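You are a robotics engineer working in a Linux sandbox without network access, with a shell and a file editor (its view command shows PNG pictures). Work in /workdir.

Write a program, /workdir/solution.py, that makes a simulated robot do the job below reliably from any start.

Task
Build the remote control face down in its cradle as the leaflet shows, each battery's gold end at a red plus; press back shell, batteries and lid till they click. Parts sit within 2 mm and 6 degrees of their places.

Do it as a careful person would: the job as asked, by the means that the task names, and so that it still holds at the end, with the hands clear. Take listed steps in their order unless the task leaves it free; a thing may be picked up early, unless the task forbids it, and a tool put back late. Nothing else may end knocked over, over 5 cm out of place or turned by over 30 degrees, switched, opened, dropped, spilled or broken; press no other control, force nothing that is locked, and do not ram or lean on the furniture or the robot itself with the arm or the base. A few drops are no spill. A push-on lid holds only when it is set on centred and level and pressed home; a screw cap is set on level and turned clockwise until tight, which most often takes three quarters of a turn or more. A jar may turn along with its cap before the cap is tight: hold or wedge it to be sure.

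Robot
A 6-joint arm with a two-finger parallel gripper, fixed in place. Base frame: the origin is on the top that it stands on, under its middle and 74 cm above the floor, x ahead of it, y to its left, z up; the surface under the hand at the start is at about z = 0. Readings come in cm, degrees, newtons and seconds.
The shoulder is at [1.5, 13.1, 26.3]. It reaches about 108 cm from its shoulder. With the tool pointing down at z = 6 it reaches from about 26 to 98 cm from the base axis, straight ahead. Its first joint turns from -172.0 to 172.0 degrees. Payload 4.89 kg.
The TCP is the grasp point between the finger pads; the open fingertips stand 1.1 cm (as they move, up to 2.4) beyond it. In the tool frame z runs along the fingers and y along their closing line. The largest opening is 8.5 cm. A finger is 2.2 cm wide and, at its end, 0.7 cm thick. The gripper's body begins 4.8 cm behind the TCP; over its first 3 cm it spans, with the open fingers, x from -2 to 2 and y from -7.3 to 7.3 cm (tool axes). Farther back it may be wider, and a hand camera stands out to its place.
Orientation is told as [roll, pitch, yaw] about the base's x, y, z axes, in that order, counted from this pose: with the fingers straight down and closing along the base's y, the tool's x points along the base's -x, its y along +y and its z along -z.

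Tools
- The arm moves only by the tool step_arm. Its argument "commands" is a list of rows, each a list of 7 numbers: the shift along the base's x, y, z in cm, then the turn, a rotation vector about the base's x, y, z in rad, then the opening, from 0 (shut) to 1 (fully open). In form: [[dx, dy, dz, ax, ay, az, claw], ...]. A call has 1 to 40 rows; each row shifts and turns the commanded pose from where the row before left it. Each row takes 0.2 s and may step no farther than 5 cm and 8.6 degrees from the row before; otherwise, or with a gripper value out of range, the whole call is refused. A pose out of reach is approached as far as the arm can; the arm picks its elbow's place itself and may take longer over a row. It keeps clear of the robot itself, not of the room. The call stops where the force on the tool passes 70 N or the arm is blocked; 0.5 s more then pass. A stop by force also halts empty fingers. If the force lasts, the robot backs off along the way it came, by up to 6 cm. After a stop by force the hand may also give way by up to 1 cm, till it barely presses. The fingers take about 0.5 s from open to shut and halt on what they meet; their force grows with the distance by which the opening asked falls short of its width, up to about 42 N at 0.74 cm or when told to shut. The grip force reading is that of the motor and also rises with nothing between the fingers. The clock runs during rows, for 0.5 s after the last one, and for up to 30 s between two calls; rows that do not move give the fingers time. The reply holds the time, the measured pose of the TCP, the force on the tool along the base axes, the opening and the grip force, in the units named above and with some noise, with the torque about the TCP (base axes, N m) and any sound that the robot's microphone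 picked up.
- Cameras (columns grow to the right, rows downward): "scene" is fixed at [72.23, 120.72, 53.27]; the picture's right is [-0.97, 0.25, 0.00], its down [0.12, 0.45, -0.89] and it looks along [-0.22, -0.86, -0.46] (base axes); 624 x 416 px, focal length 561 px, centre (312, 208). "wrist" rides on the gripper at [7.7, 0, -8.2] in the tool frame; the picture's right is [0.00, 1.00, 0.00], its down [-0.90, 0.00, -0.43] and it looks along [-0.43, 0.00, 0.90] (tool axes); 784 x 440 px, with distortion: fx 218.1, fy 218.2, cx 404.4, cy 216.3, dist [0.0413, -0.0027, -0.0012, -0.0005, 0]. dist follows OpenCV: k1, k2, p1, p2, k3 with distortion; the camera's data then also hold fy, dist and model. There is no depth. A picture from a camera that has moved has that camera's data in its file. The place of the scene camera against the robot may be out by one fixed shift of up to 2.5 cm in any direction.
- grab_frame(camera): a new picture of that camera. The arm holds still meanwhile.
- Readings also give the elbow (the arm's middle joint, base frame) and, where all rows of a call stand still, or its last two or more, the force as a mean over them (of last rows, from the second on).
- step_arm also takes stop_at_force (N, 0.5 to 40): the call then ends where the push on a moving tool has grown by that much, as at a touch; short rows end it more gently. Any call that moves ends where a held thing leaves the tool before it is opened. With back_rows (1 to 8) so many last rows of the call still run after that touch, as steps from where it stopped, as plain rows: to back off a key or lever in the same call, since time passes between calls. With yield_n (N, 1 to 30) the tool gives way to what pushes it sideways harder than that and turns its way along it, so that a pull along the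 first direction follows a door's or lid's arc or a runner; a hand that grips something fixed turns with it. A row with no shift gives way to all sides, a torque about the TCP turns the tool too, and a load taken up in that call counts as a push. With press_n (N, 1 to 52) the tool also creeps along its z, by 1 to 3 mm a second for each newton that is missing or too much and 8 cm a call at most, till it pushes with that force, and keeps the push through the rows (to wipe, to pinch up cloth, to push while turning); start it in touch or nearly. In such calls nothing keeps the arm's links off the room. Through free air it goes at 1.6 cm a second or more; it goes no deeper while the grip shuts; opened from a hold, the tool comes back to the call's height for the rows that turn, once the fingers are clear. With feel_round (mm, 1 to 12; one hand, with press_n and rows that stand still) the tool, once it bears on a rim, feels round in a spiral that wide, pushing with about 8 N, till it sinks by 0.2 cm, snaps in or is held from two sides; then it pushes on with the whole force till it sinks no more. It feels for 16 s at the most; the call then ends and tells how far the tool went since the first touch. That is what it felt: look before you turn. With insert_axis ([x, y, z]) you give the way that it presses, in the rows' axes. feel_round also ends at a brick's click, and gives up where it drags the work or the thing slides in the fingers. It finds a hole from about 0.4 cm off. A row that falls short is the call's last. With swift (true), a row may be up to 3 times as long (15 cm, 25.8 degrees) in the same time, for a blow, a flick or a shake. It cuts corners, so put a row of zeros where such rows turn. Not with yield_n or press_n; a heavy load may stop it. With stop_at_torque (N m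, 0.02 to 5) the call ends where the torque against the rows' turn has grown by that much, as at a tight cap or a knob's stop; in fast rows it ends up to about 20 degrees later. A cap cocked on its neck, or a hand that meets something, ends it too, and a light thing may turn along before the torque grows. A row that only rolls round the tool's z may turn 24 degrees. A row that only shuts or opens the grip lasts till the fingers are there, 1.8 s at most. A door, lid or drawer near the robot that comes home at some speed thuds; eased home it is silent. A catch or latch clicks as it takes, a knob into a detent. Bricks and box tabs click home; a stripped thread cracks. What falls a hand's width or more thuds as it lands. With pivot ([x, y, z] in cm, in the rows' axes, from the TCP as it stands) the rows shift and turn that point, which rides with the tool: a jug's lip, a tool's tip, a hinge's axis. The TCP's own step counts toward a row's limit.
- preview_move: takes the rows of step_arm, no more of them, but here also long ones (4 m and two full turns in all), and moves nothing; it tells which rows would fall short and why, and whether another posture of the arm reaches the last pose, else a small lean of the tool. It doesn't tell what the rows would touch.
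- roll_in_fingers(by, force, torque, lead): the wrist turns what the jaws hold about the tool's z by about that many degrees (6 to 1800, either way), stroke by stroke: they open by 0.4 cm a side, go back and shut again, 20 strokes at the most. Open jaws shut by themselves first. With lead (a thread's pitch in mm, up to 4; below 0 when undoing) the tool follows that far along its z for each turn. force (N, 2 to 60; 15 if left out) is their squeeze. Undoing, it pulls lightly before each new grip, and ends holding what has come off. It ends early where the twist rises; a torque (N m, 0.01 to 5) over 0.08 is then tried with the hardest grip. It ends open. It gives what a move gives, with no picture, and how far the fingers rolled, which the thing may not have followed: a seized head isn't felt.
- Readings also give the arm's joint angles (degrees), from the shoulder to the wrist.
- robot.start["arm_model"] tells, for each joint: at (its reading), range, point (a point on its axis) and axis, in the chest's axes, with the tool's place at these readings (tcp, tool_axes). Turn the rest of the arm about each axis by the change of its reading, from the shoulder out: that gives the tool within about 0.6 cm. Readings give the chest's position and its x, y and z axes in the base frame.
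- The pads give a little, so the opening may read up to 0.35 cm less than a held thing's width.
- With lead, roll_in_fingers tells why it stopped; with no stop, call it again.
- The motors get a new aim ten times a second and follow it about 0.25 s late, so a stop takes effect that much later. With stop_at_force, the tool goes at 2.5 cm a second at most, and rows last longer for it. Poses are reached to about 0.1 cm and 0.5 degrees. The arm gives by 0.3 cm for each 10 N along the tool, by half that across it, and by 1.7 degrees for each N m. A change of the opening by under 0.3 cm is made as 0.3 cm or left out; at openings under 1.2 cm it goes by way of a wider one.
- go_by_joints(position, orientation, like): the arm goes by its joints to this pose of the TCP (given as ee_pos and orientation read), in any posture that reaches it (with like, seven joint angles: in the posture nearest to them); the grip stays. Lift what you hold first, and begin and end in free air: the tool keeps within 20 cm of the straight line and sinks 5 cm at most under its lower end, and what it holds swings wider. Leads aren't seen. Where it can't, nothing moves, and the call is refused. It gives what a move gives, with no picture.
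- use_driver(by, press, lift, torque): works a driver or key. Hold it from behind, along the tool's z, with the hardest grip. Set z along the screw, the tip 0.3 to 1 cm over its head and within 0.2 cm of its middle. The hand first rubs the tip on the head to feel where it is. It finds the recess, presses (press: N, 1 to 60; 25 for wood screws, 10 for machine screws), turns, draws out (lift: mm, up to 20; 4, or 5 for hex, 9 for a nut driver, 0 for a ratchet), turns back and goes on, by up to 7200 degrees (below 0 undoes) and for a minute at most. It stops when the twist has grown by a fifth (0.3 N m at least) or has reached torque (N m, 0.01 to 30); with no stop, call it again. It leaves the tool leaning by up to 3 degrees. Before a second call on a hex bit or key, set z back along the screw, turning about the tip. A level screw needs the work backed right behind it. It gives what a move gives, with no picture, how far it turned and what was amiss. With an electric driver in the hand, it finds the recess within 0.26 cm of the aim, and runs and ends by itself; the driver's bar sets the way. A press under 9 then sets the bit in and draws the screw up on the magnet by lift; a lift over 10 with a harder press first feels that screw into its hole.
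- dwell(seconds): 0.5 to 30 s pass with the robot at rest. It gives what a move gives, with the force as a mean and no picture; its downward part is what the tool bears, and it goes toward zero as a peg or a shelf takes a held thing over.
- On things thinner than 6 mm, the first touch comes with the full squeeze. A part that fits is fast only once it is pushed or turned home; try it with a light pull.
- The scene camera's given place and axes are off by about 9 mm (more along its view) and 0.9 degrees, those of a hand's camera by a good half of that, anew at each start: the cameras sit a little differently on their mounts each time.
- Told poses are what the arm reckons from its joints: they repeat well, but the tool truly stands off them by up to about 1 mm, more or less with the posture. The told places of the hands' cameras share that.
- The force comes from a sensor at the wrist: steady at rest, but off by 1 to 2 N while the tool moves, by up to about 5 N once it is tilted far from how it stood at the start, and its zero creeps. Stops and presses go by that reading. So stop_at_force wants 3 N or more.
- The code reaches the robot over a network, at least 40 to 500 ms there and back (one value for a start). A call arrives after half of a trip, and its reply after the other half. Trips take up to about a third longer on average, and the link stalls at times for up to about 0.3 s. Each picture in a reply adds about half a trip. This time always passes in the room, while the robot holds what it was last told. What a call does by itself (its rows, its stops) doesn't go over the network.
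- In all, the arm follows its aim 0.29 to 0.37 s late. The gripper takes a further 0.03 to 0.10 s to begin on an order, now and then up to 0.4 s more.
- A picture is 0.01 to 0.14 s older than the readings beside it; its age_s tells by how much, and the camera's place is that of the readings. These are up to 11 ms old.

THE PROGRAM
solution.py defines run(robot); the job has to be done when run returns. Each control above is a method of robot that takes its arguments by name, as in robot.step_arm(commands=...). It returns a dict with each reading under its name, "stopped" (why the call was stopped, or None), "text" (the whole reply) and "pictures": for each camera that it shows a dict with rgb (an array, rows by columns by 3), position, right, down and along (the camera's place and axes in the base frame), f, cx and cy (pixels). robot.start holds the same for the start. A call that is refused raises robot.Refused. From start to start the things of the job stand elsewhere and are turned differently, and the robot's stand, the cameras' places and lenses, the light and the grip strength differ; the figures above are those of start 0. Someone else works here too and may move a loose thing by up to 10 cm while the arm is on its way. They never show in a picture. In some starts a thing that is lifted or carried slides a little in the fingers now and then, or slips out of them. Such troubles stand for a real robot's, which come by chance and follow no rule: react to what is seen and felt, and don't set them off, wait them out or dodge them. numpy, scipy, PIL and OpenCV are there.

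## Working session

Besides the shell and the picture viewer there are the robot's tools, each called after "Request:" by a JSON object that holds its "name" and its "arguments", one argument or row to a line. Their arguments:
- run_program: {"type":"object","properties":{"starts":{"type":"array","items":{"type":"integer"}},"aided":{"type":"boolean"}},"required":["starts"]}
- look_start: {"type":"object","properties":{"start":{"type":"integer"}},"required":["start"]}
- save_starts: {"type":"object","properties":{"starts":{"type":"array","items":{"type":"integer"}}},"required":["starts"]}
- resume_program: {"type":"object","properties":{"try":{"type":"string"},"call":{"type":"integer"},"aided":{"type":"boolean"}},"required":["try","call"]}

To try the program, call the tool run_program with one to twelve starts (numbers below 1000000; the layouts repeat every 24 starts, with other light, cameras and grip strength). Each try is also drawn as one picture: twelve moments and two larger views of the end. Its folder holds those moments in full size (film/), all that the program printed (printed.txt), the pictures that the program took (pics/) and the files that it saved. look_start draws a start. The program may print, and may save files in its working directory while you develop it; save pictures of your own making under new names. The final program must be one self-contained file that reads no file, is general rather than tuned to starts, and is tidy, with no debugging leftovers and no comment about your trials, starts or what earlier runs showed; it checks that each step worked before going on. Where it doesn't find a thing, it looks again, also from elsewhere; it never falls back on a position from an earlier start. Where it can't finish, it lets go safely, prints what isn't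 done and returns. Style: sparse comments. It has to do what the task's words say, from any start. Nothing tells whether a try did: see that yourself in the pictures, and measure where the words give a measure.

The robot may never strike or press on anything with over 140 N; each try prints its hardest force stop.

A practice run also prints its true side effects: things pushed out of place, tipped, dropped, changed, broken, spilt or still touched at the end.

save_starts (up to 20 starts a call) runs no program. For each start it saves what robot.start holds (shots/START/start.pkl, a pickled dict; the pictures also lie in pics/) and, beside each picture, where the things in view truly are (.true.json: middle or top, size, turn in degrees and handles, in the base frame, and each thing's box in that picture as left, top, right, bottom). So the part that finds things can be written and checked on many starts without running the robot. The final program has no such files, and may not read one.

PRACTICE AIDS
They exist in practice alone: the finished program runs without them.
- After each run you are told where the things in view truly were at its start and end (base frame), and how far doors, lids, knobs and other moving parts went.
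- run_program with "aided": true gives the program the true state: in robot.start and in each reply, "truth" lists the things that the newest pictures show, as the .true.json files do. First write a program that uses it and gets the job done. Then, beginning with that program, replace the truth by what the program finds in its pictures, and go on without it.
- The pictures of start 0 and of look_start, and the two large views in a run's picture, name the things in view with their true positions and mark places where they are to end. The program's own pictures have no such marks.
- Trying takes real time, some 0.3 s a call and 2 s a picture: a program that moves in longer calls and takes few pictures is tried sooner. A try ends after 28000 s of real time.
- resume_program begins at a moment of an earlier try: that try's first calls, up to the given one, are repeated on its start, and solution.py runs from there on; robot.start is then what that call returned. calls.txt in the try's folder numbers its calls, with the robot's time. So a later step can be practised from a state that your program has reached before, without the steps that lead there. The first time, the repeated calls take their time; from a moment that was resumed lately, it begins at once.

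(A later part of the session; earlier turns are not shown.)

```bash
cd /workdir; wc -l src/*.py
```

```text
    70 src/a_base.py
   107 src/b_shape.py
   104 src/c_parts.py
   188 src/d_fit.py
    23 src/dev_log.py
   175 src/e_arm.py
   135 src/f_world.py
   201 src/g_find.py
    79 src/h_station.py
   132 src/i_survey.py
   115 src/j_grips.py
   229 src/k_hands.py
   255 src/k_plan.py
   310 src/l_job.py
  2123 total
```

```bash
cd /workdir; cat src/j_grips.py src/k_plan.py
```

```text
from i_survey import *  # dev


# ---------------------------------------------------------------- ways to take a part

@cache
def finger_points(shut, wide):
    """Points on what the fingers sweep between two openings, in the tool's axes."""
    tip = tip_of(shut)
    x, y = np.meshgrid(np.linspace(-0.98, 0.98, 11), np.linspace(shut / 2 + 0.1, wide / 2 + 0.58, 9))
    points = [np.c_[x.ravel(), y.ravel(), np.full(x.size, tip)]]
    for back in (0.15, 0.4, 0.8, 1.3, 2, 2.9, 3.8, 5, 6.2):
        half, outer = np.interp(back, (0, 3.8, 6.2), (1.1, 1.1, 1.9)), np.interp(back, (0, 3.8, 6.2), (0.68, 1.3, 3.1))
        x, y = np.meshgrid(np.linspace(-half, half, 7), np.linspace(shut / 2, wide / 2 + outer, 4))
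        points.append(np.c_[x.ravel(), y.ravel(), np.full(x.size, tip - back)])
    points = np.vstack(points)
    return np.vstack([points, points * (1, -1, 1)])


class Grip:
    """The tool's pose in a part's axes. ground: the height of the tips over the ground, where that is to be felt first;
    rough: good only for moving the part, which may turn as it is squeezed."""

    def __init__(self, T, width, cost, ground=None, rough=False):
        self.pose, self.width, self.cost, self.ground, self.rough = T, width, cost, ground, rough


def grip_at(point, yaw, width, depth, lean=0.0, cost=0.0, ground=None):
    """A grip that closes along the part's y turned by yaw, with the tips depth beyond the point."""
    corner = HALF_TIP * np.sign(lean) * (ground is not None)
    return Grip(downward(*point, yaw, lean) @ pose((corner, 0, depth - tip_of(width))), width, cost, ground)


def both(yaw):
    return yaw, yaw + 180


def shell_grips(width, z, depth):
    return [grip_at((0, y, z), yaw, width, depth - less, lean, abs(y) / 3 + abs(lean) / 15 + 3 * less)
            for y in (0, -1.2, 1.2, -2.4, 2.4, -3.4, 3.4) for yaw in both(90) for less in (0, 0.2)
            for lean in (0, -8, 8, -16, 16, 25, 35)]


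def plate_grips(width, below):
    return [grip_at((0, 0, 0), yaw, width, below) for yaw in both(0)] \
        + [grip_at((0, 0, 0.03), yaw, width, 0, cost=3, ground=0) for yaw in both(0)]


def key_grips(length, inward):
    return [grip_at((0.45 * inward, 0, FLANGE), yaw, length, FLANGE - 0.07, ground=0.07) for yaw in both(0)]


# The grips by which each part can be built in. The rounded tips hold only from about 0.3 below an edge.
FITTING_GRIPS = {
    FRONT: shell_grips(5.46, 0.5, 0.25),
    FRAME: plate_grips(4.0, 0.12),
    DISPLAY: plate_grips(3.48, 0.21),
    ROCKER: key_grips(3.7, 1),
    POWER: key_grips(1.7, -1),
    MAT: key_grips(5.6, 0),
    WINDOW: [grip_at((0, 0, 1.15), yaw, 0.78, 0.55) for yaw in both(0)],
    BOARD: [grip_at((0, -0.39, 1.06), yaw, 1.18, 0.62, 0, cost) for yaw, cost in ((90, 0), (0, 1), (180, 1), (270, 2))],
    BACK: shell_grips(5.48, 1.0, 0.4),
    BATTERY: [grip_at((0, y, 0), yaw, 1.02, 0.35, cost=abs(y)) for y in (0, -0.6, 0.6, -1.2, 1.2) for yaw in both(90)],
    LID: [grip_at((0, y, 0), yaw, 3.08, 0.28, cost=abs(y)) for y in (0, -0.6, 0.6) for yaw in both(90)]
    + [grip_at((0, 0, 0), yaw, 3.08, 0, lean, 6 - lean / 20, 0) for yaw in both(90) for lean in (50, 40)]}


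def pinch(shape, P, relief, tips):
    """The rough grip on a shape at P with the middle of the fingertips over a pose, as deep as they can go; or None."""
    body = apply(P, shape.points(0.1))

    def between(T, half=HALF_TIP):
        q = apply(inv(T), body)
        return q[(np.abs(q[:, 0]) < half) & (q[:, 2] < -0.13)]

    def tool(T, q):
        return T @ pose((0, (q[:, 1].min() + q[:, 1].max()) / 2, -tip_of(min(np.ptp(q[:, 1]), FULL))))

    tips = raised(tips, body[:, 2].min() - tips[2, 3] + HALF_TIP * abs(tips[2, 0]))
    q = between(tips)
    if not len(q) or np.ptp(q[:, 1]) > FULL - 1:
        return None
    width = round(np.ptp(q[:, 1]), 1)
    free = relief.clearance(apply(tool(tips, q), finger_points(width, width + 0.5))) - 0.02
    tips = raised(tips, -min(free, 0.5))
    q = between(tips)
    if not len(q) or not 0.3 < np.ptp(q[:, 1]) < FULL - 1 or q[:, 2].min() < -5:
        return None
    width, pads = np.ptp(q[:, 1]), [q[k * q[:, 1] > (k * q[:, 1]).max() - 0.04][:, ::2] for k in SIDES]
    low, high = np.maximum(*(p.min(0) for p in pads)), np.minimum(*(p.max(0) for p in pads))
    askew, spread = np.linalg.norm(np.maximum(low - high, 0)) / width, np.linalg.norm(np.maximum(high - low, 0))
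    depth, wedge = -low[1], np.ptp(between(tips, HALF_TIP + 0.3)[:, 1]) - width
    lever = np.linalg.norm(apply(inv(tips) @ P, shape.middle)[::2] - (low + high) / 2)
    if askew > 0.4 or depth < 0.19 or wedge > 0.2:
        return None
    cost = 12 * askew + 15 * wedge + 0.8 / (spread + 0.25) + 0.3 / (depth - 0.1) + lever / 3 + 8 * abs(tips[2, 1])
    cost += 10 * (shape is BATTERY and width > 1.5)  # held by its ends, it rolls out
    return Grip(inv(P) @ tool(tips, q), round(width, 2), cost, 0.02 if free < 0.5 else None, True)


def pinches(shape, P, relief):
    """Rough grips, cheapest first. A slight roll of the hand lengthens its reach."""
    middle, body = apply(P, shape.middle), apply(P, shape.a)
    axes = [np.degrees(np.arctan2(y, x)) for x, y, z in P[:3, :3].T if abs(z) < 0.99]
    square, grips = {round(a + k) % 360 for a in axes for k in range(0, 360, 90)}, []
    for yaw in square | set(range(0, 360, 20)):
        along = turn('z', yaw)[:, 0]
        ends = np.sort((body - middle) @ along)[[0, -1]]
        for x in np.linspace(ends[0] - 0.3, ends[1] + 0.3, 9):
            grips += [pinch(shape, P, relief, downward(*middle + x * along, yaw, lean))
                      for lean in (-45, -30, -15, 0, 15, 30, 45, 58)]
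            grips += [pinch(shape, P, relief, downward(*middle + x * along, yaw, lean) @ pose(R=turn('x', roll)))
                      for lean in (-20, 0, 20) for roll in (-9, -5, 5, 9) if yaw in square]
    return sorted(filter(None, grips), key=lambda grip: grip.cost)
from j_grips import *  # dev


# ---------------------------------------------------------------- finding parts and planning how to take them

def zooms_for(part):
    return (1, 2) if part.radius < 5 else (0.6, 1.2)


def upright(shape, T):
    """A battery's pose with its own z as far up as it goes."""
    if shape is not BATTERY:
        return T
    x = unit(np.cross(T[:3, 1], UP))
    return pose(T[:3, 3], np.c_[x, T[:3, 1], np.cross(x, T[:3, 1])])


def is_level(T, within=0.5):
    return abs(tilt_of(T) - 90) > 90 - within


def levelled(part, views, others):
    """The part's pose; what lies nearly level is taken to lie level."""
    T = upright(part.shape, part.pose)
    if not is_level(T, 1.2 if part.radius > 5 else 5.5):
        return T
    R = Rotation.align_vectors([UP * np.sign(T[2, 2])], [T[:3, 2]])[0].as_matrix() @ T[:3, :3]
    T = pose(apply(T, part.shape.middle) - R @ part.shape.middle, R)
    return refine(part.shape, T, views, others, zooms_for(part)[1:], (1, 1, 1, 1e-4, 1e-4, 1))


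class Planner(Station):
    def __init__(self, robot):
        super().__init__(robot)
        self.parts, self.held, self.hold = all_parts(), None, None

    def scene(self, *without):
        parts = [p for p in self.parts.values() if p.pose is not None and p not in without and p is not self.held]
        return [*self.fixtures, *zip(STANDS, self.trays), *((LEAFLET, T) for T in self.leaflets),
                *((p.shape, p.pose) for p in parts)]

    def near(self, part):
        return around(self.scene(part), part.middle, part.radius + 2)

    def take_stock(self):
        """Rough places of the loose parts. The shells look alike and may lie on each other, so both orders are tried."""
        def spot(part):
            part.pose = None
            found = sight(part, self.survey, self.cradle, hints[part], self.scene())
            part.sightings = [f for f in found if f[0] > 0.1]
            score, part.pose = part.sightings[0] if part.sightings else (0.0, None)
            return score

        loose, hints, scores = [p for p in self.parts.values() if not p.seated], {}, {}
        for part in loose:
            hints[part] = [part.middle] if part.pose is not None else \
                [apply(self.trays[part.stand[0]], (*part.stand[1:], part.height))] if part.stand else []
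            part.pose = None
        front, back = self.parts['front shell'], self.parts['back shell']
        for part in loose:
            scores[part] = spot(part)
            if part is back and front in loose:
                first = [(p.sightings, p.pose) for p in (front, back)]
                front.pose = None
                if spot(back) + spot(front) < scores[front] + scores[back]:
                    (front.sightings, front.pose), (back.sightings, back.pose) = first
        log('stock', [(p.name[:9], p.sightings[0][0] if p.sightings else None) for p in loose])  # dev

    def inspect(self, part, spot):
        """Score, pose and views of the part, looked for closely round a spot; what lies oddly is viewed from all sides."""
        known = self.scene(part, *[self.parts['back shell']] * (part.shape is FRONT))
        height, views = 15 if part.radius > 5 else 12.5, []
        for stances in (((90, 2.5, -5.5), (90, 9, 0), (90, 2.5, 5.5)), ((180, 9, 0), (270, 7, 0), (0, 9, 0))):
            for yaw, back, side in stances:
                with suppress(Trouble):
                    views.append(self.look_at(spot, yaw_of(self.cradle) + yaw, back, side, height))
            if not views:
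                raise Trouble('no place to look from')
            score, T = pin_down(part, spot, views, known, 8 if part.radius > 7 else part.doubt)
            log('inspect', part.name, score, T)  # dev
            snap(views[1], [(part.shape, T)])  # dev
            if score < 0.15 or tilt_of(upright(part.shape, T)) < 20 and not part.misses:
                break
        return score, T, views

    def search_near(self, part, spot):
        """The likeliest places for the part within a hand's width of a spot."""
        spot, places = np.r_[spot[:2], 1.2], []
        with suppress(Trouble):
            views = [self.look_at(spot, yaw_of(self.cradle) + 90, 3, side, 19) for side in (-6, 6)]
            for score, T in search(part.shape, part.turns(part.tips[:2]), spot, views, 12, np.clip(30 / part.radius, 4, 8),
                                   np.arange(-1, 2.2, 0.4), self.scene(part)):
                place = apply(T, part.shape.middle)
                if score > 0.2 and all(np.linalg.norm(place - p) > 2 for p in places):
                    places.append(place)
                    log('!near', score, T)  # dev
        return places[:2]

    def places(self, part):
        """Where to look for a part, from ever wider searches."""
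        if part.pose is not None:
            yield part.middle
            yield from self.search_near(part, part.middle)
        self.survey = self.look_round()
        self.take_stock()
        yield from (apply(T, part.shape.middle) for _, T in part.sightings[:3])
        for y in (0, -19):
            for x in (0, -19, 19, -36):
                yield from self.search_near(part, apply(self.cradle, (x, y, 0)))

    def find(self, part, places, least=0.3):
        """Looks closely at one place after another till the part is seen well; tells whether it was seen at all.
        The farther from where it last was, and from the work, the better it has to be seen."""
        self.opening, best, last = FULL, (least, None), part.middle if part.score else None
        for k, place in enumerate(places):
            with suppress(*FAULTS):
                found = self.inspect(part, place)
                far = 0 if last is None else np.interp(np.linalg.norm(place - last), (4, 25), (0, 0.15))
                outside = np.interp(abs(apply(inv(self.cradle), place)[0] + 6), (38, 46), (0, 0.15))
                best = max(best, (found[0] - far - outside, found), key=lambda b: b[0])
            if best[0] > max(0.42 - 0.06 * k, 0.27):
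                break
        if best[1]:
            part.score, part.pose, part.views = best[1]
            part.pose, part.doubt = levelled(part, part.views, self.near(part)), 1.5
        return bool(best[1])

    def locate(self, part):
        if not self.find(part, self.places(part), 0.2):
            raise Trouble(f'the {part.name} is not to be found')

    def ground(self, part, half=14, scale=10):
        """The relief round a part, lowered where the part is seen a little too deep in it."""
        relief = Relief(self.scene(part), part.middle, half, scale)
        lowest = apply(part.pose, part.shape.points())[:, 2].min()
        floor = 0.8 if lowest > 0.5 and relief.under(part.middle, 0) > 0.7 else 0.0
        relief.heights -= np.clip(floor - lowest, 0, 0.28)
        return relief

    def awkward(self, T, width):
        room = min(self.room(P, width) for P in (T, backed(T, 4), raised(T, 4)))
        return np.inf if room < 0.5 else 1 / room + abs(self.posture(T)[0]) / 300

    def approach(self, T, width, relief):
        """The opening with which to come to a grip, and a cost that tells how tight it is."""
        for cost, (spare, margin) in enumerate(((1.0, 0.3), (0.7, 0.2), (0.5, 0.1))):
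            if relief.clearance(apply(T, finger_points(width, width + spare)), margin) > -0.04:
                balls = hand_balls(width + spare)[6:]
                if relief.clearance(apply(T, balls[:, :3]) - np.outer(balls[:, 3], UP), 1.5) > -0.3:
                    return width + spare, cost + self.awkward(T, width + spare)
        return width, np.inf

    def choose(self, part, seat, twofold):
        """The best grip that takes the part as it lies and can bring it to its seat, or None."""
        relief, best = self.ground(part), (np.inf, None)
        relief.heights -= np.interp(part.shifts, (1, 5), (0, 0.2))  # ever less fussy where moving it has not helped
        for grip in FITTING_GRIPS[part.shape]:
            for spin in (0, 180) if twofold else (0,):
                T = spun(part.shape, part.pose, spin) @ grip.pose
                if grip.cost >= best[0] or T[2, 2] > -0.4 or part.missed(T) > 2:
                    continue
                wide, cost = self.approach(T, grip.width, relief)
                cost += grip.cost + self.awkward(seat @ grip.pose, wide) + 2 * part.missed(T)
                if cost < best[0]:
                    best = cost, (grip, spin, wide)
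        return best[1]

    def neighbours(self, part, margin):
        """The loose parts within margin of a part; without a margin, those that lie on it."""
        own = Relief([(part.shape, part.pose)], part.middle)

        def meets(other):
            points = apply(other.pose, other.shape.points())
            under = own.under(points, margin)
            return ((under > 0.05) & (points[:, 2] > under + 0.2 - 9 * margin)).any()

        return [p for p in self.parts.values()
                if p.pose is not None and p.shape is not FILTER and not p.seated and p is not part and meets(p)]

    def parking(self, part):
        """A free spot on the table, well within reach."""
        bodies = [(inv(T), s) for s, T in self.scene(part) if s is not LEAFLET]

        def merit(p):
            free = min(np.linalg.norm(q - np.clip(q, s.low, s.high)) for q, s in ((apply(B, p), s) for B, s in bodies))
            return min(free - part.radius, 8) - 0.2 * abs(np.linalg.norm((p - self.shoulder)[:2]) - 56) \
                - 0.05 * np.linalg.norm(p - part.middle)

        return max(apply(self.cradle, [(x, y, 0) for x in range(-28, 30, 3) for y in range(-28, -12, 3)]), key=merit)

    def choose_shift(self, part):
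        """A grip for a part that lies badly, and the tool's pose for setting it down as upright as can be."""
        spot = self.parking(part)
        here, there = self.ground(part), Relief(self.scene(part), spot, 24, 5)
        outward = np.degrees(np.arctan2(spot[1], spot[0]))
        best = np.inf, None
        for grip in pinches(part.shape, part.pose, here) + FITTING_GRIPS[part.shape]:
            T = part.pose @ grip.pose
            if T[2, 2] > -0.5 or grip.cost > best[0] or part.missed(T):
                continue
            wide, cost = self.approach(T, grip.width, here)
            cost += grip.cost + 3 * (1 + T[2, 2])
            hold = inv(grip.pose)
            for lean in range(-45, 65, 5) if cost < best[0] else ():
                tilt = tilt_of(upright(part.shape, downward(0, 0, 0, 0, lean) @ hold))
                price = cost + np.interp(tilt, (0, 25, 35, 72, 100, 180), (0, 1.5, 6, 9, 20, 40)) + abs(lean) / 60
                for yaw in outward + np.array([90, -90, 0, 180]) if price < best[0] else ():
                    P = downward(0, 0, 0, yaw, lean)
                    P[:3, 3] = spot - apply(P @ hold, part.shape.middle)
                    P = raised(P, 0.05 - apply(P @ hold, part.shape.a)[:, 2].min())
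                    drop = max(0.05 - there.clearance(apply(P, finger_points(grip.width, grip.width + 0.7))), 0)
                    P = raised(P, drop)
                    full = price + 2 * drop + self.awkward(P, wide)
                    if full < best[0]:
                        best = full, (grip, wide, P)
        log('shift', best[0], best[1] and (part.pose @ best[1][0].pose, best[1][2], best[1][2] @ inv(best[1][0].pose)))  # dev
        return best[1]

    def ways_out(self, part, relief):
        """Straight ways along which the part can slide onto bare table, each with a cost, cheapest first."""
        body, ways = apply(part.pose, part.shape.points()), []
        sunk = max(-relief.clearance(body, 0), 0)
        for heading in disc(1, n=24):
            steps = np.outer(np.arange(0, 16.1, 0.5), np.r_[heading, 0])
            under = relief.under(body + steps[:, None], 0)
            covered = (under > 0.3).mean(1)
            climbs = np.maximum.accumulate(covered - np.minimum.accumulate(covered))
            bumps = np.maximum.accumulate((under - body[:, 2]).max(1))
            for k in range(4, len(steps), 2):
                end = part.middle + steps[k]
                x, y, _ = apply(inv(self.cradle), end)
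                tight = sum(relief.under(body + steps[k], margin).max() > 0.3 for margin in (0.4, 1.0, 1.6, 2.2))
                if bumps[k] < sunk + 0.15 and covered[k] == 0 and abs(x + 7) < 37 and y > -29:
                    reach = max(abs(np.linalg.norm((end - self.shoulder)[:2]) - 62) - 24, 0)
                    ways.append((k / 10 + 20 * climbs[k] + 1.2 * tight + reach, steps[k]))
        return sorted(ways, key=lambda way: way[0])

    def choose_drag(self, part):
        """The pose in which the shut fingertips meet the part, and the way to draw it to where it can be gripped."""
        relief, own = self.ground(part, 28, 5), Relief([(part.shape, part.pose)], part.middle)
        own.heights[own.heights == 0] = -9
        tips, best = finger_points(0, 0), (np.inf, None)
        for price, way in self.ways_out(part, relief)[:40]:
            for lean in (0, -12, 12, -24, 24, 36):
                for yaw in range(0, 360, 30) if price + abs(lean) / 12 < best[0] else ():
                    T = downward(0, 0, 0, yaw, lean)
                    T[:3, 3] = part.middle - apply(T, (-HALF_TIP * np.sign(lean), 0, tip_of(0)))
                    T = raised(T, -own.clearance(apply(T, tips), 0))
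                    sink = max(apply(T, tips)[:, 2].min() - (part.shape.middle - part.shape.low)[2], 0)
                    path = [pose(t * way - t * sink * UP) @ T for t in np.linspace(0, 1, 6)]
                    if min(relief.clearance(apply(P, tips), 0.2) for P in path) > 0.05:
                        cost = price + abs(lean) / 12 + self.awkward(T, 0) + self.awkward(path[-1], 0) + part.missed(T)
                        best = min(best, (cost, (T, way)), key=lambda b: b[0])
        log('drag', best[0], best[1])  # dev
        return best[1]
```

```bash
cd /workdir; cat src/k_hands.py; cat src/i_survey.py | sed -n 1,60p
```

```text
from k_plan import *  # dev


# ---------------------------------------------------------------- taking and moving parts

class Hands(Planner):
    def follow(self, poses, rest=1, **options):
        arrived = super().follow(poses, rest, **options)
        if self.held and 'left the tool' in str(self.reply['stopped']):
            stop = np.argmin([sum(gap(T, self.tool) * np.array([1, 0.1])) for T in poses])
            self.lose(poses[max(stop - 2, 0)])
        return arrived

    def fallen(self, part, P, doubt):
        """Notes that a part has come down from a pose, and is to be looked for within doubt of there."""
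        middle = apply(P, part.shape.middle)
        ground = Relief(self.scene(part), middle, 2).under(middle, 1.0)
        part.pose, part.doubt = raised(P, ground + 0.3 - middle[2]), doubt

    def lose(self, T):
        part, self.held, self.load = self.held, None, np.zeros((0, 4))
        log('lost', T @ self.hold)  # dev
        self.fallen(part, T @ self.hold, 5.0)
        raise Trouble(f'the {part.name} has slipped out')

    def carry(self, goal):
        """Takes the load to a pose, low over what lies on the way."""
        path = [self.aim] + self.line(self.aim, goal, 2.0)
        relief = self.landscape(path[len(path) // 2][:3, 3], len(path) + 20)
        lacks = np.array([0.9 - self.lowest(T, relief) for T in path])
        steps = np.abs(np.subtract.outer(*[np.arange(len(path))] * 2))
        rises = np.maximum(lacks - np.maximum(steps - 2, 0), 0).max(1)
        stops = [raised(T, rise) for T, rise in zip(path, rises)] + [goal]
        if not (self.passable(stops, self.aim, goal) and self.move(*stops, pace=2.5)):
            log('!travel', min(map(self.room, stops)))  # dev
            self.travel(goal)

    def rise_to(self, height):
        self.move(raised(self.aim, max(height - self.lowest(self.aim), 0.5)), pace=1.5)

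    def settle(self, goal, within=0.025, tries=12):
        """Goes to a pose as exactly as it can: each axis sticks by up to 0.1, anew after each excursion."""
        self.move(goal, pace=1.0, rest=2)
        for k in range(tries):
            if self.reply['stopped']:
                raise Trouble('the arm has met something')
            off = goal[:3, 3] - self.tool[:3, 3]
            wrong = np.abs(off) > np.array([1, 1, 2]) * within * (1 + k / tries)
            if not wrong.any():
                break
            target = pose(np.where(wrong, goal[:3, 3], self.aim[:3, 3]), goal[:3, :3])
            away = wrong * (np.abs(off) < 0.07) * np.r_[np.sign(off[:2]), 1] * (0.13 + 0.025 * (k % 4))
            self.follow([pose(away) @ target] * 2 * int(away.any()) + [target])

    def creep(self, goal, force, pace=0.15):
        """Goes on by the way that is left to a pose, till the force grows; tells whether it got there."""
        way = goal[:3, 3] - self.tool[:3, 3]
        n = int(np.linalg.norm(way) / pace) + 1
        return self.follow([pose(way * k / n) @ self.aim for k in range(1, n + 1)], stop_at_force=force)

    def level_with(self, goal):
        for k in range(5):
            off = goal[2, 3] - self.tool[2, 3]
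            if abs(off) < 0.035:
                break
            target = raised(self.aim, off)
            self.follow([raised(target, 0.14 + 0.03 * k)] * 2 + [target])

    def come_down(self, T, opening=0.0):
        """Lowers the tool to a pose till it meets something; gives how much higher than the pose that is."""
        self.opening = opening
        self.travel(raised(T, 3))
        self.move(raised(T, 0.9), pace=1.5, rest=2)
        self.creep(raised(T, -0.5), 3, 0.12)
        log('touch', self.tool[2, 3] - T[2, 3])  # dev
        return self.tool[2, 3] - T[2, 3]

    def back_off(self):
        self.move(raised(self.aim, 3.5), pace=1.5)
        self.aim = self.tool

    def look_over(self, over, offsets):
        """Views with the tool turned as it is to work, so that the arm's own errors drop out."""
        relief = self.landscape(over[:3, 3])
        stops = [raised(over @ pose((x, y, 0)), 0.8 * bool(x or y)) for x, y in offsets]
        least = np.clip(self.room(over) - 0.05, 0.5, 1.2)
        stops = [T for T in stops if min(map(self.room, self.line(over, T, 1.0))) > least] or [over]
        rise = max(0, *(0.7 - self.lowest(T, relief) for T in self.through(stops[0], *stops, pace=1.0)))
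        self.travel(raised(stops[0], rise))
        views = [self.look()]
        for T in stops[1:]:
            self.move(raised(T, rise))
            views.append(self.look())
        return views

    def reach_for(self, part, grip, wide):
        """Brings the open fingers round the part, after a last look at it."""
        over, level = backed(part.pose @ grip.pose, 3.2), is_level(part.pose)
        self.opening = wide
        part.misses.append(part.pose @ grip.pose)
        views = self.look_over(over, ((0, 4), (0, -4), (-3, 0), (0, 0)))
        P = refine(part.shape, part.pose, views + part.views * (grip.rough or not level or len(views) < 3),
                   self.near(part), zooms_for(part), LEVEL if level else (1, 1, 1, 1, 1, 1))
        score = likeness(part.shape, P, views[-2:], self.scene(part))
        log('take', part.name, score, P, *gap(P, part.pose))  # dev
        if score < 0.4 * part.score or gap(P, part.pose)[0] > 0.4:
            raise Trouble(f'the {part.name} has moved')
        part.pose = upright(part.shape, P)
        goal = part.pose @ grip.pose
        if self.room(goal) < 0.2:
            raise Trouble(f'there is no room to grip the {part.name} this way')
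        self.settle(backed(goal, 1.0), 0.05, 3)
        if grip.ground is not None and (level or grip.rough):
            tips = tip_height(goal, grip.width) - grip.ground
            touched = not self.creep(backed(goal, (tip_height(goal, wide) - tips + 0.3) / goal[2, 2]), 3, 0.12)
            rise = tip_height(self.tool, self.width) - tips
            log('ground', rise)  # dev
            if touched and abs(rise) < 0.25:
                part.pose, goal = raised(part.pose, rise), raised(goal, rise)
        else:
            self.creep(goal, 6, 0.25)
        if self.tool[2, 3] > goal[2, 3] + 0.25:
            raise Trouble(f'the fingers do not get round the {part.name}')
        self.level_with(goal)
        log('at grip', (inv(goal) @ self.tool)[:3, 3], self.reply['stopped'])  # dev
        if DEBUG: snap(self.look(), [(part.shape, part.pose)])  # dev

    def take(self, part, grip, wide):
        """Grips the part and lifts it."""
        self.reach_for(part, grip, wide)
        for opening in np.arange(grip.width - 0.27, 0, -0.35)[:4 if grip.rough else 1]:
            self.grip(opening)
            log('gripped', self.width, grip.width, self.reply['grip_force'], self.reply['ft_force'])  # dev
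            if self.reply['grip_force'] > 2.5:
                break
        if self.reply['grip_force'] < 2.5 or self.width < 0.15 or not grip.rough and abs(self.width - grip.width) > 0.17:
            self.grip(wide)
            self.move(backed(self.aim, 1.5), pace=1.0)
            raise Trouble(f'the {part.name} is not held')
        self.held, self.hold, self.origin = part, inv(self.tool) @ part.pose, self.tool
        self.hold[1, 3] -= (self.hold @ grip.pose)[1, 3]
        self.load = np.c_[apply(self.hold, part.shape.points(2.0)), np.zeros(len(part.shape.points(2.0)))]
        self.move(raised(self.aim, 1.0), pace=0.5, rest=0)
        self.rise_to(2.1)
        if self.reply['grip_force'] < 1:
            self.lose(self.origin)
        part.misses.pop()
        self.clicked = False

    def check_hold(self, others=()):
        """Sees whether the part still sits in the fingers as it was taken, and measures it anew where it has slid."""
        part, view = self.held, self.look()
        if self.reply['grip_force'] < 1.5:
            self.lose(self.tool)
        axes, zooms = np.abs(self.hold[:3, :3].T), zooms_for(part)
        taken = view.tool @ self.hold
        P = refine(part.shape, taken, [view], others, zooms, np.r_[axes @ (0.15, 0.1, 1e-4), axes @ (1e-4, 1e-4, 0.05)])
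        shift = (inv(view.tool) @ P - self.hold)[:3, 3]
        log('hold', likeness(part.shape, P, [view], []), twist_of(inv(view.tool) @ P @ inv(self.hold))[3:] * 57.3, shift, self.width, self.reply['grip_force'])  # dev
        snap(view, [(part.shape, P)])  # dev
        if abs(shift[0]) > 0.13:
            P = refine(part.shape, taken @ pose(self.hold[2, :3] * shift[0]), [view], others, zooms,
                       np.r_[axes @ (0.01, 1e-4, 1), axes @ (1e-4, 0.2, 1e-4)])
            log('!SLID', likeness(part.shape, P, [view], []), twist_of(inv(view.tool) @ P @ inv(self.hold))[3:] * 57.3, (inv(view.tool) @ P - self.hold)[:3, 3])  # dev
            snap(view, [(part.shape, P)])  # dev
            self.hold = inv(view.tool) @ P
            if gap(P, taken)[1] > 6:
                raise Trouble(f'the {part.name} has turned in the fingers')
        elif part.shape is BOARD and gap(P, taken)[1] > 0.7:  # it can swivel about its round buzzer
            self.hold = inv(view.tool) @ P

    def let_go(self):
        part, width = self.held, self.width
        part.pose, self.held = self.tool @ self.hold, None
        if part.shape is not LID:  # a narrow gap guides the others, but a thin plate rattles in it
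            self.grip(self.opening + 0.34)
        self.grip(width + 0.5)
        self.load = np.zeros((0, 4))
        self.move(backed(self.aim, 0.8), pace=0.4, rest=0)
        self.move(backed(self.aim, 2.7), pace=2)

    def set_down(self, goal):
        self.carry(raised(goal, 2.2))
        self.move(raised(goal, 0.9), pace=1.5)
        self.creep(goal, 4)
        self.let_go()

    def put_back(self):
        """Returns the held part to where it was taken, however it now hangs."""
        part = self.held
        bottoms = [apply(T, part.shape.a)[:, 2].min() for T in (part.pose, self.origin @ self.hold)]
        self.set_down(raised(self.origin, max(bottoms[0] - bottoms[1], 0)))
        part.doubt = 4.0

    def drag(self, part, T, way):
        """Draws the part along under a light press of the fingertips."""
        part.misses.append(T)
        self.come_down(T)
        self.follow([self.aim] * 3 + self.line(self.aim, pose(way) @ self.aim, 0.3), press_n=4, insert_axis=[0, 0, -1])
        log('dragged', self.tool[:3, 3] - T[:3, 3], self.reply['stopped'], self.reply['ft_force'])  # dev
        part.pose = pose(np.r_[(self.tool - T)[:2, 3], 0]) @ part.pose
        self.aim = self.tool
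        self.back_off()

    def shift(self, part):
        """Moves a part to a free spot, as upright as can be; tells whether there was a way to."""
        plan = self.choose_shift(part)
        if plan:
            self.take(part, *plan[:2])
            self.set_down(plan[2])
            self.fallen(part, part.pose, 4.0)
            part.shifts += 1
            self.rise_to(HIGH)
        return bool(plan)

    def clear_round(self, part, margin):
        """Moves a loose part that is in the way of another; tells whether there was one."""
        return any(self.find(other, [other.middle]) and other in self.neighbours(part, margin)
                   and not self.neighbours(other, 0) and self.shift(other) for other in self.neighbours(part, margin))

    def free(self, part):
        """Brings a part that cannot be taken as it lies to where it can."""
        if len(part.misses) % 4 < 3 and self.shift(part) or self.clear_round(part, 1.5):
            return
        drag = self.choose_drag(part)
        if drag:
            self.drag(part, *drag)
        elif not self.shift(part):
            raise Trouble(f'there is no way to grip the {part.name}')
from h_station import *  # dev


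# ---------------------------------------------------------------- finding the parts

class Part:
    """A loose part. girth: size of its blot of colour; height: of its middle, mostly; tips: how it may lie tilted;
    stand: the board and the place on it that are meant for it."""

    def __init__(self, name, shape, girth, height, twofold=False, tips=(), stand=None):
        self.name, self.shape, self.girth, self.height, self.twofold = name, shape, girth, height, twofold
        self.tips, self.stand = [turn('xy', t) for t in tips], stand
        self.radius = np.linalg.norm(shape.high - shape.middle)
        self.pose, self.score, self.doubt, self.seated = None, 0.0, 1.5, False
        self.sightings, self.views, self.misses, self.shifts = [], [], [], 0

    @property
    def middle(self):
        return apply(self.pose, self.shape.middle)

    def missed(self, T):
        """How often the tool has failed at about this pose."""
        return sum(far < 0.7 and angle < 25 for far, angle in (gap(T, P) for P in self.misses))

    def turns(self, rests=()):
        step = np.clip(28 / self.radius, 3, 15)
        return spins(step, 0, 180 if self.twofold else 360) + [S @ R for R in rests for S in spins(step)]


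def all_parts():
    rolls = [(0, a) for a in (90, 180, 30, 60, 120, 150)]
    pitches = [(a, 0) for a in (90, 30, 60, 135)]
    tilts = [(0, 180), (12, 0), (-12, 0), (0, 15), (0, -15), (0, 30), (0, -30)]
    return {p.name: p for p in (
        Part('filter', FILTER, 2.5, 0.8, True),
        Part('circuit board', BOARD, 2.0, 2.0, tips=tilts, stand=(0, -5.14, 3.0)),
        Part('battery lid', LID, 1.3, 1.7, tips=tilts, stand=(0, 5.0, 5.74)),
        Part('front shell', FRONT, 2.5, 1.2, tips=tilts[1:]),
        Part('back shell', BACK, 2.5, 0.8, tips=tilts[1:]),
        Part('display', DISPLAY, 1.3, 1.7, tips=tilts, stand=(1, -5.16, -2.05)),
        Part('display frame', FRAME, 1.7, 1.7, True, tilts, stand=(1, -5.16, 5.44)),
        Part('key mat', MAT, 1.8, 0.7, tips=tilts),
        Part('rocker', ROCKER, 0.8, 0.7, True, rolls + [(20, 0)]),
        Part('power key', POWER, 0.6, 0.7, True, rolls + pitches + [(30, 30), (30, -30)]),
        Part('infrared window', WINDOW, 0.6, 0.8, True, pitches + [(180, 0), (0, 25)]),
        *(Part(f'{n} battery', BATTERY, 0.45, 0.9, tips=[(a, 0) for a in (-35, -18, 18, 35)]) for n in ('first', 'second')))}


def best_views(views, point, radius, count):
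    """The views that show a place most clearly."""
    points = point + np.c_[np.vstack([disc(radius, n=6), (0, 0)]), np.zeros(7)]

    def merit(view):
        u, v = view.project(points)
        h, w = view.rgb.shape[:2]
        shown = np.mean((u > 3) & (u < w - 4) & (v > 3) & (v < h - 4) & view.clear_of_hand(points))
        offset = view.lens[:3, 3] - point
        return shown ** 3 * offset[2] / (offset @ offset)

    ranked = sorted(views, key=merit, reverse=True)[:count]
```

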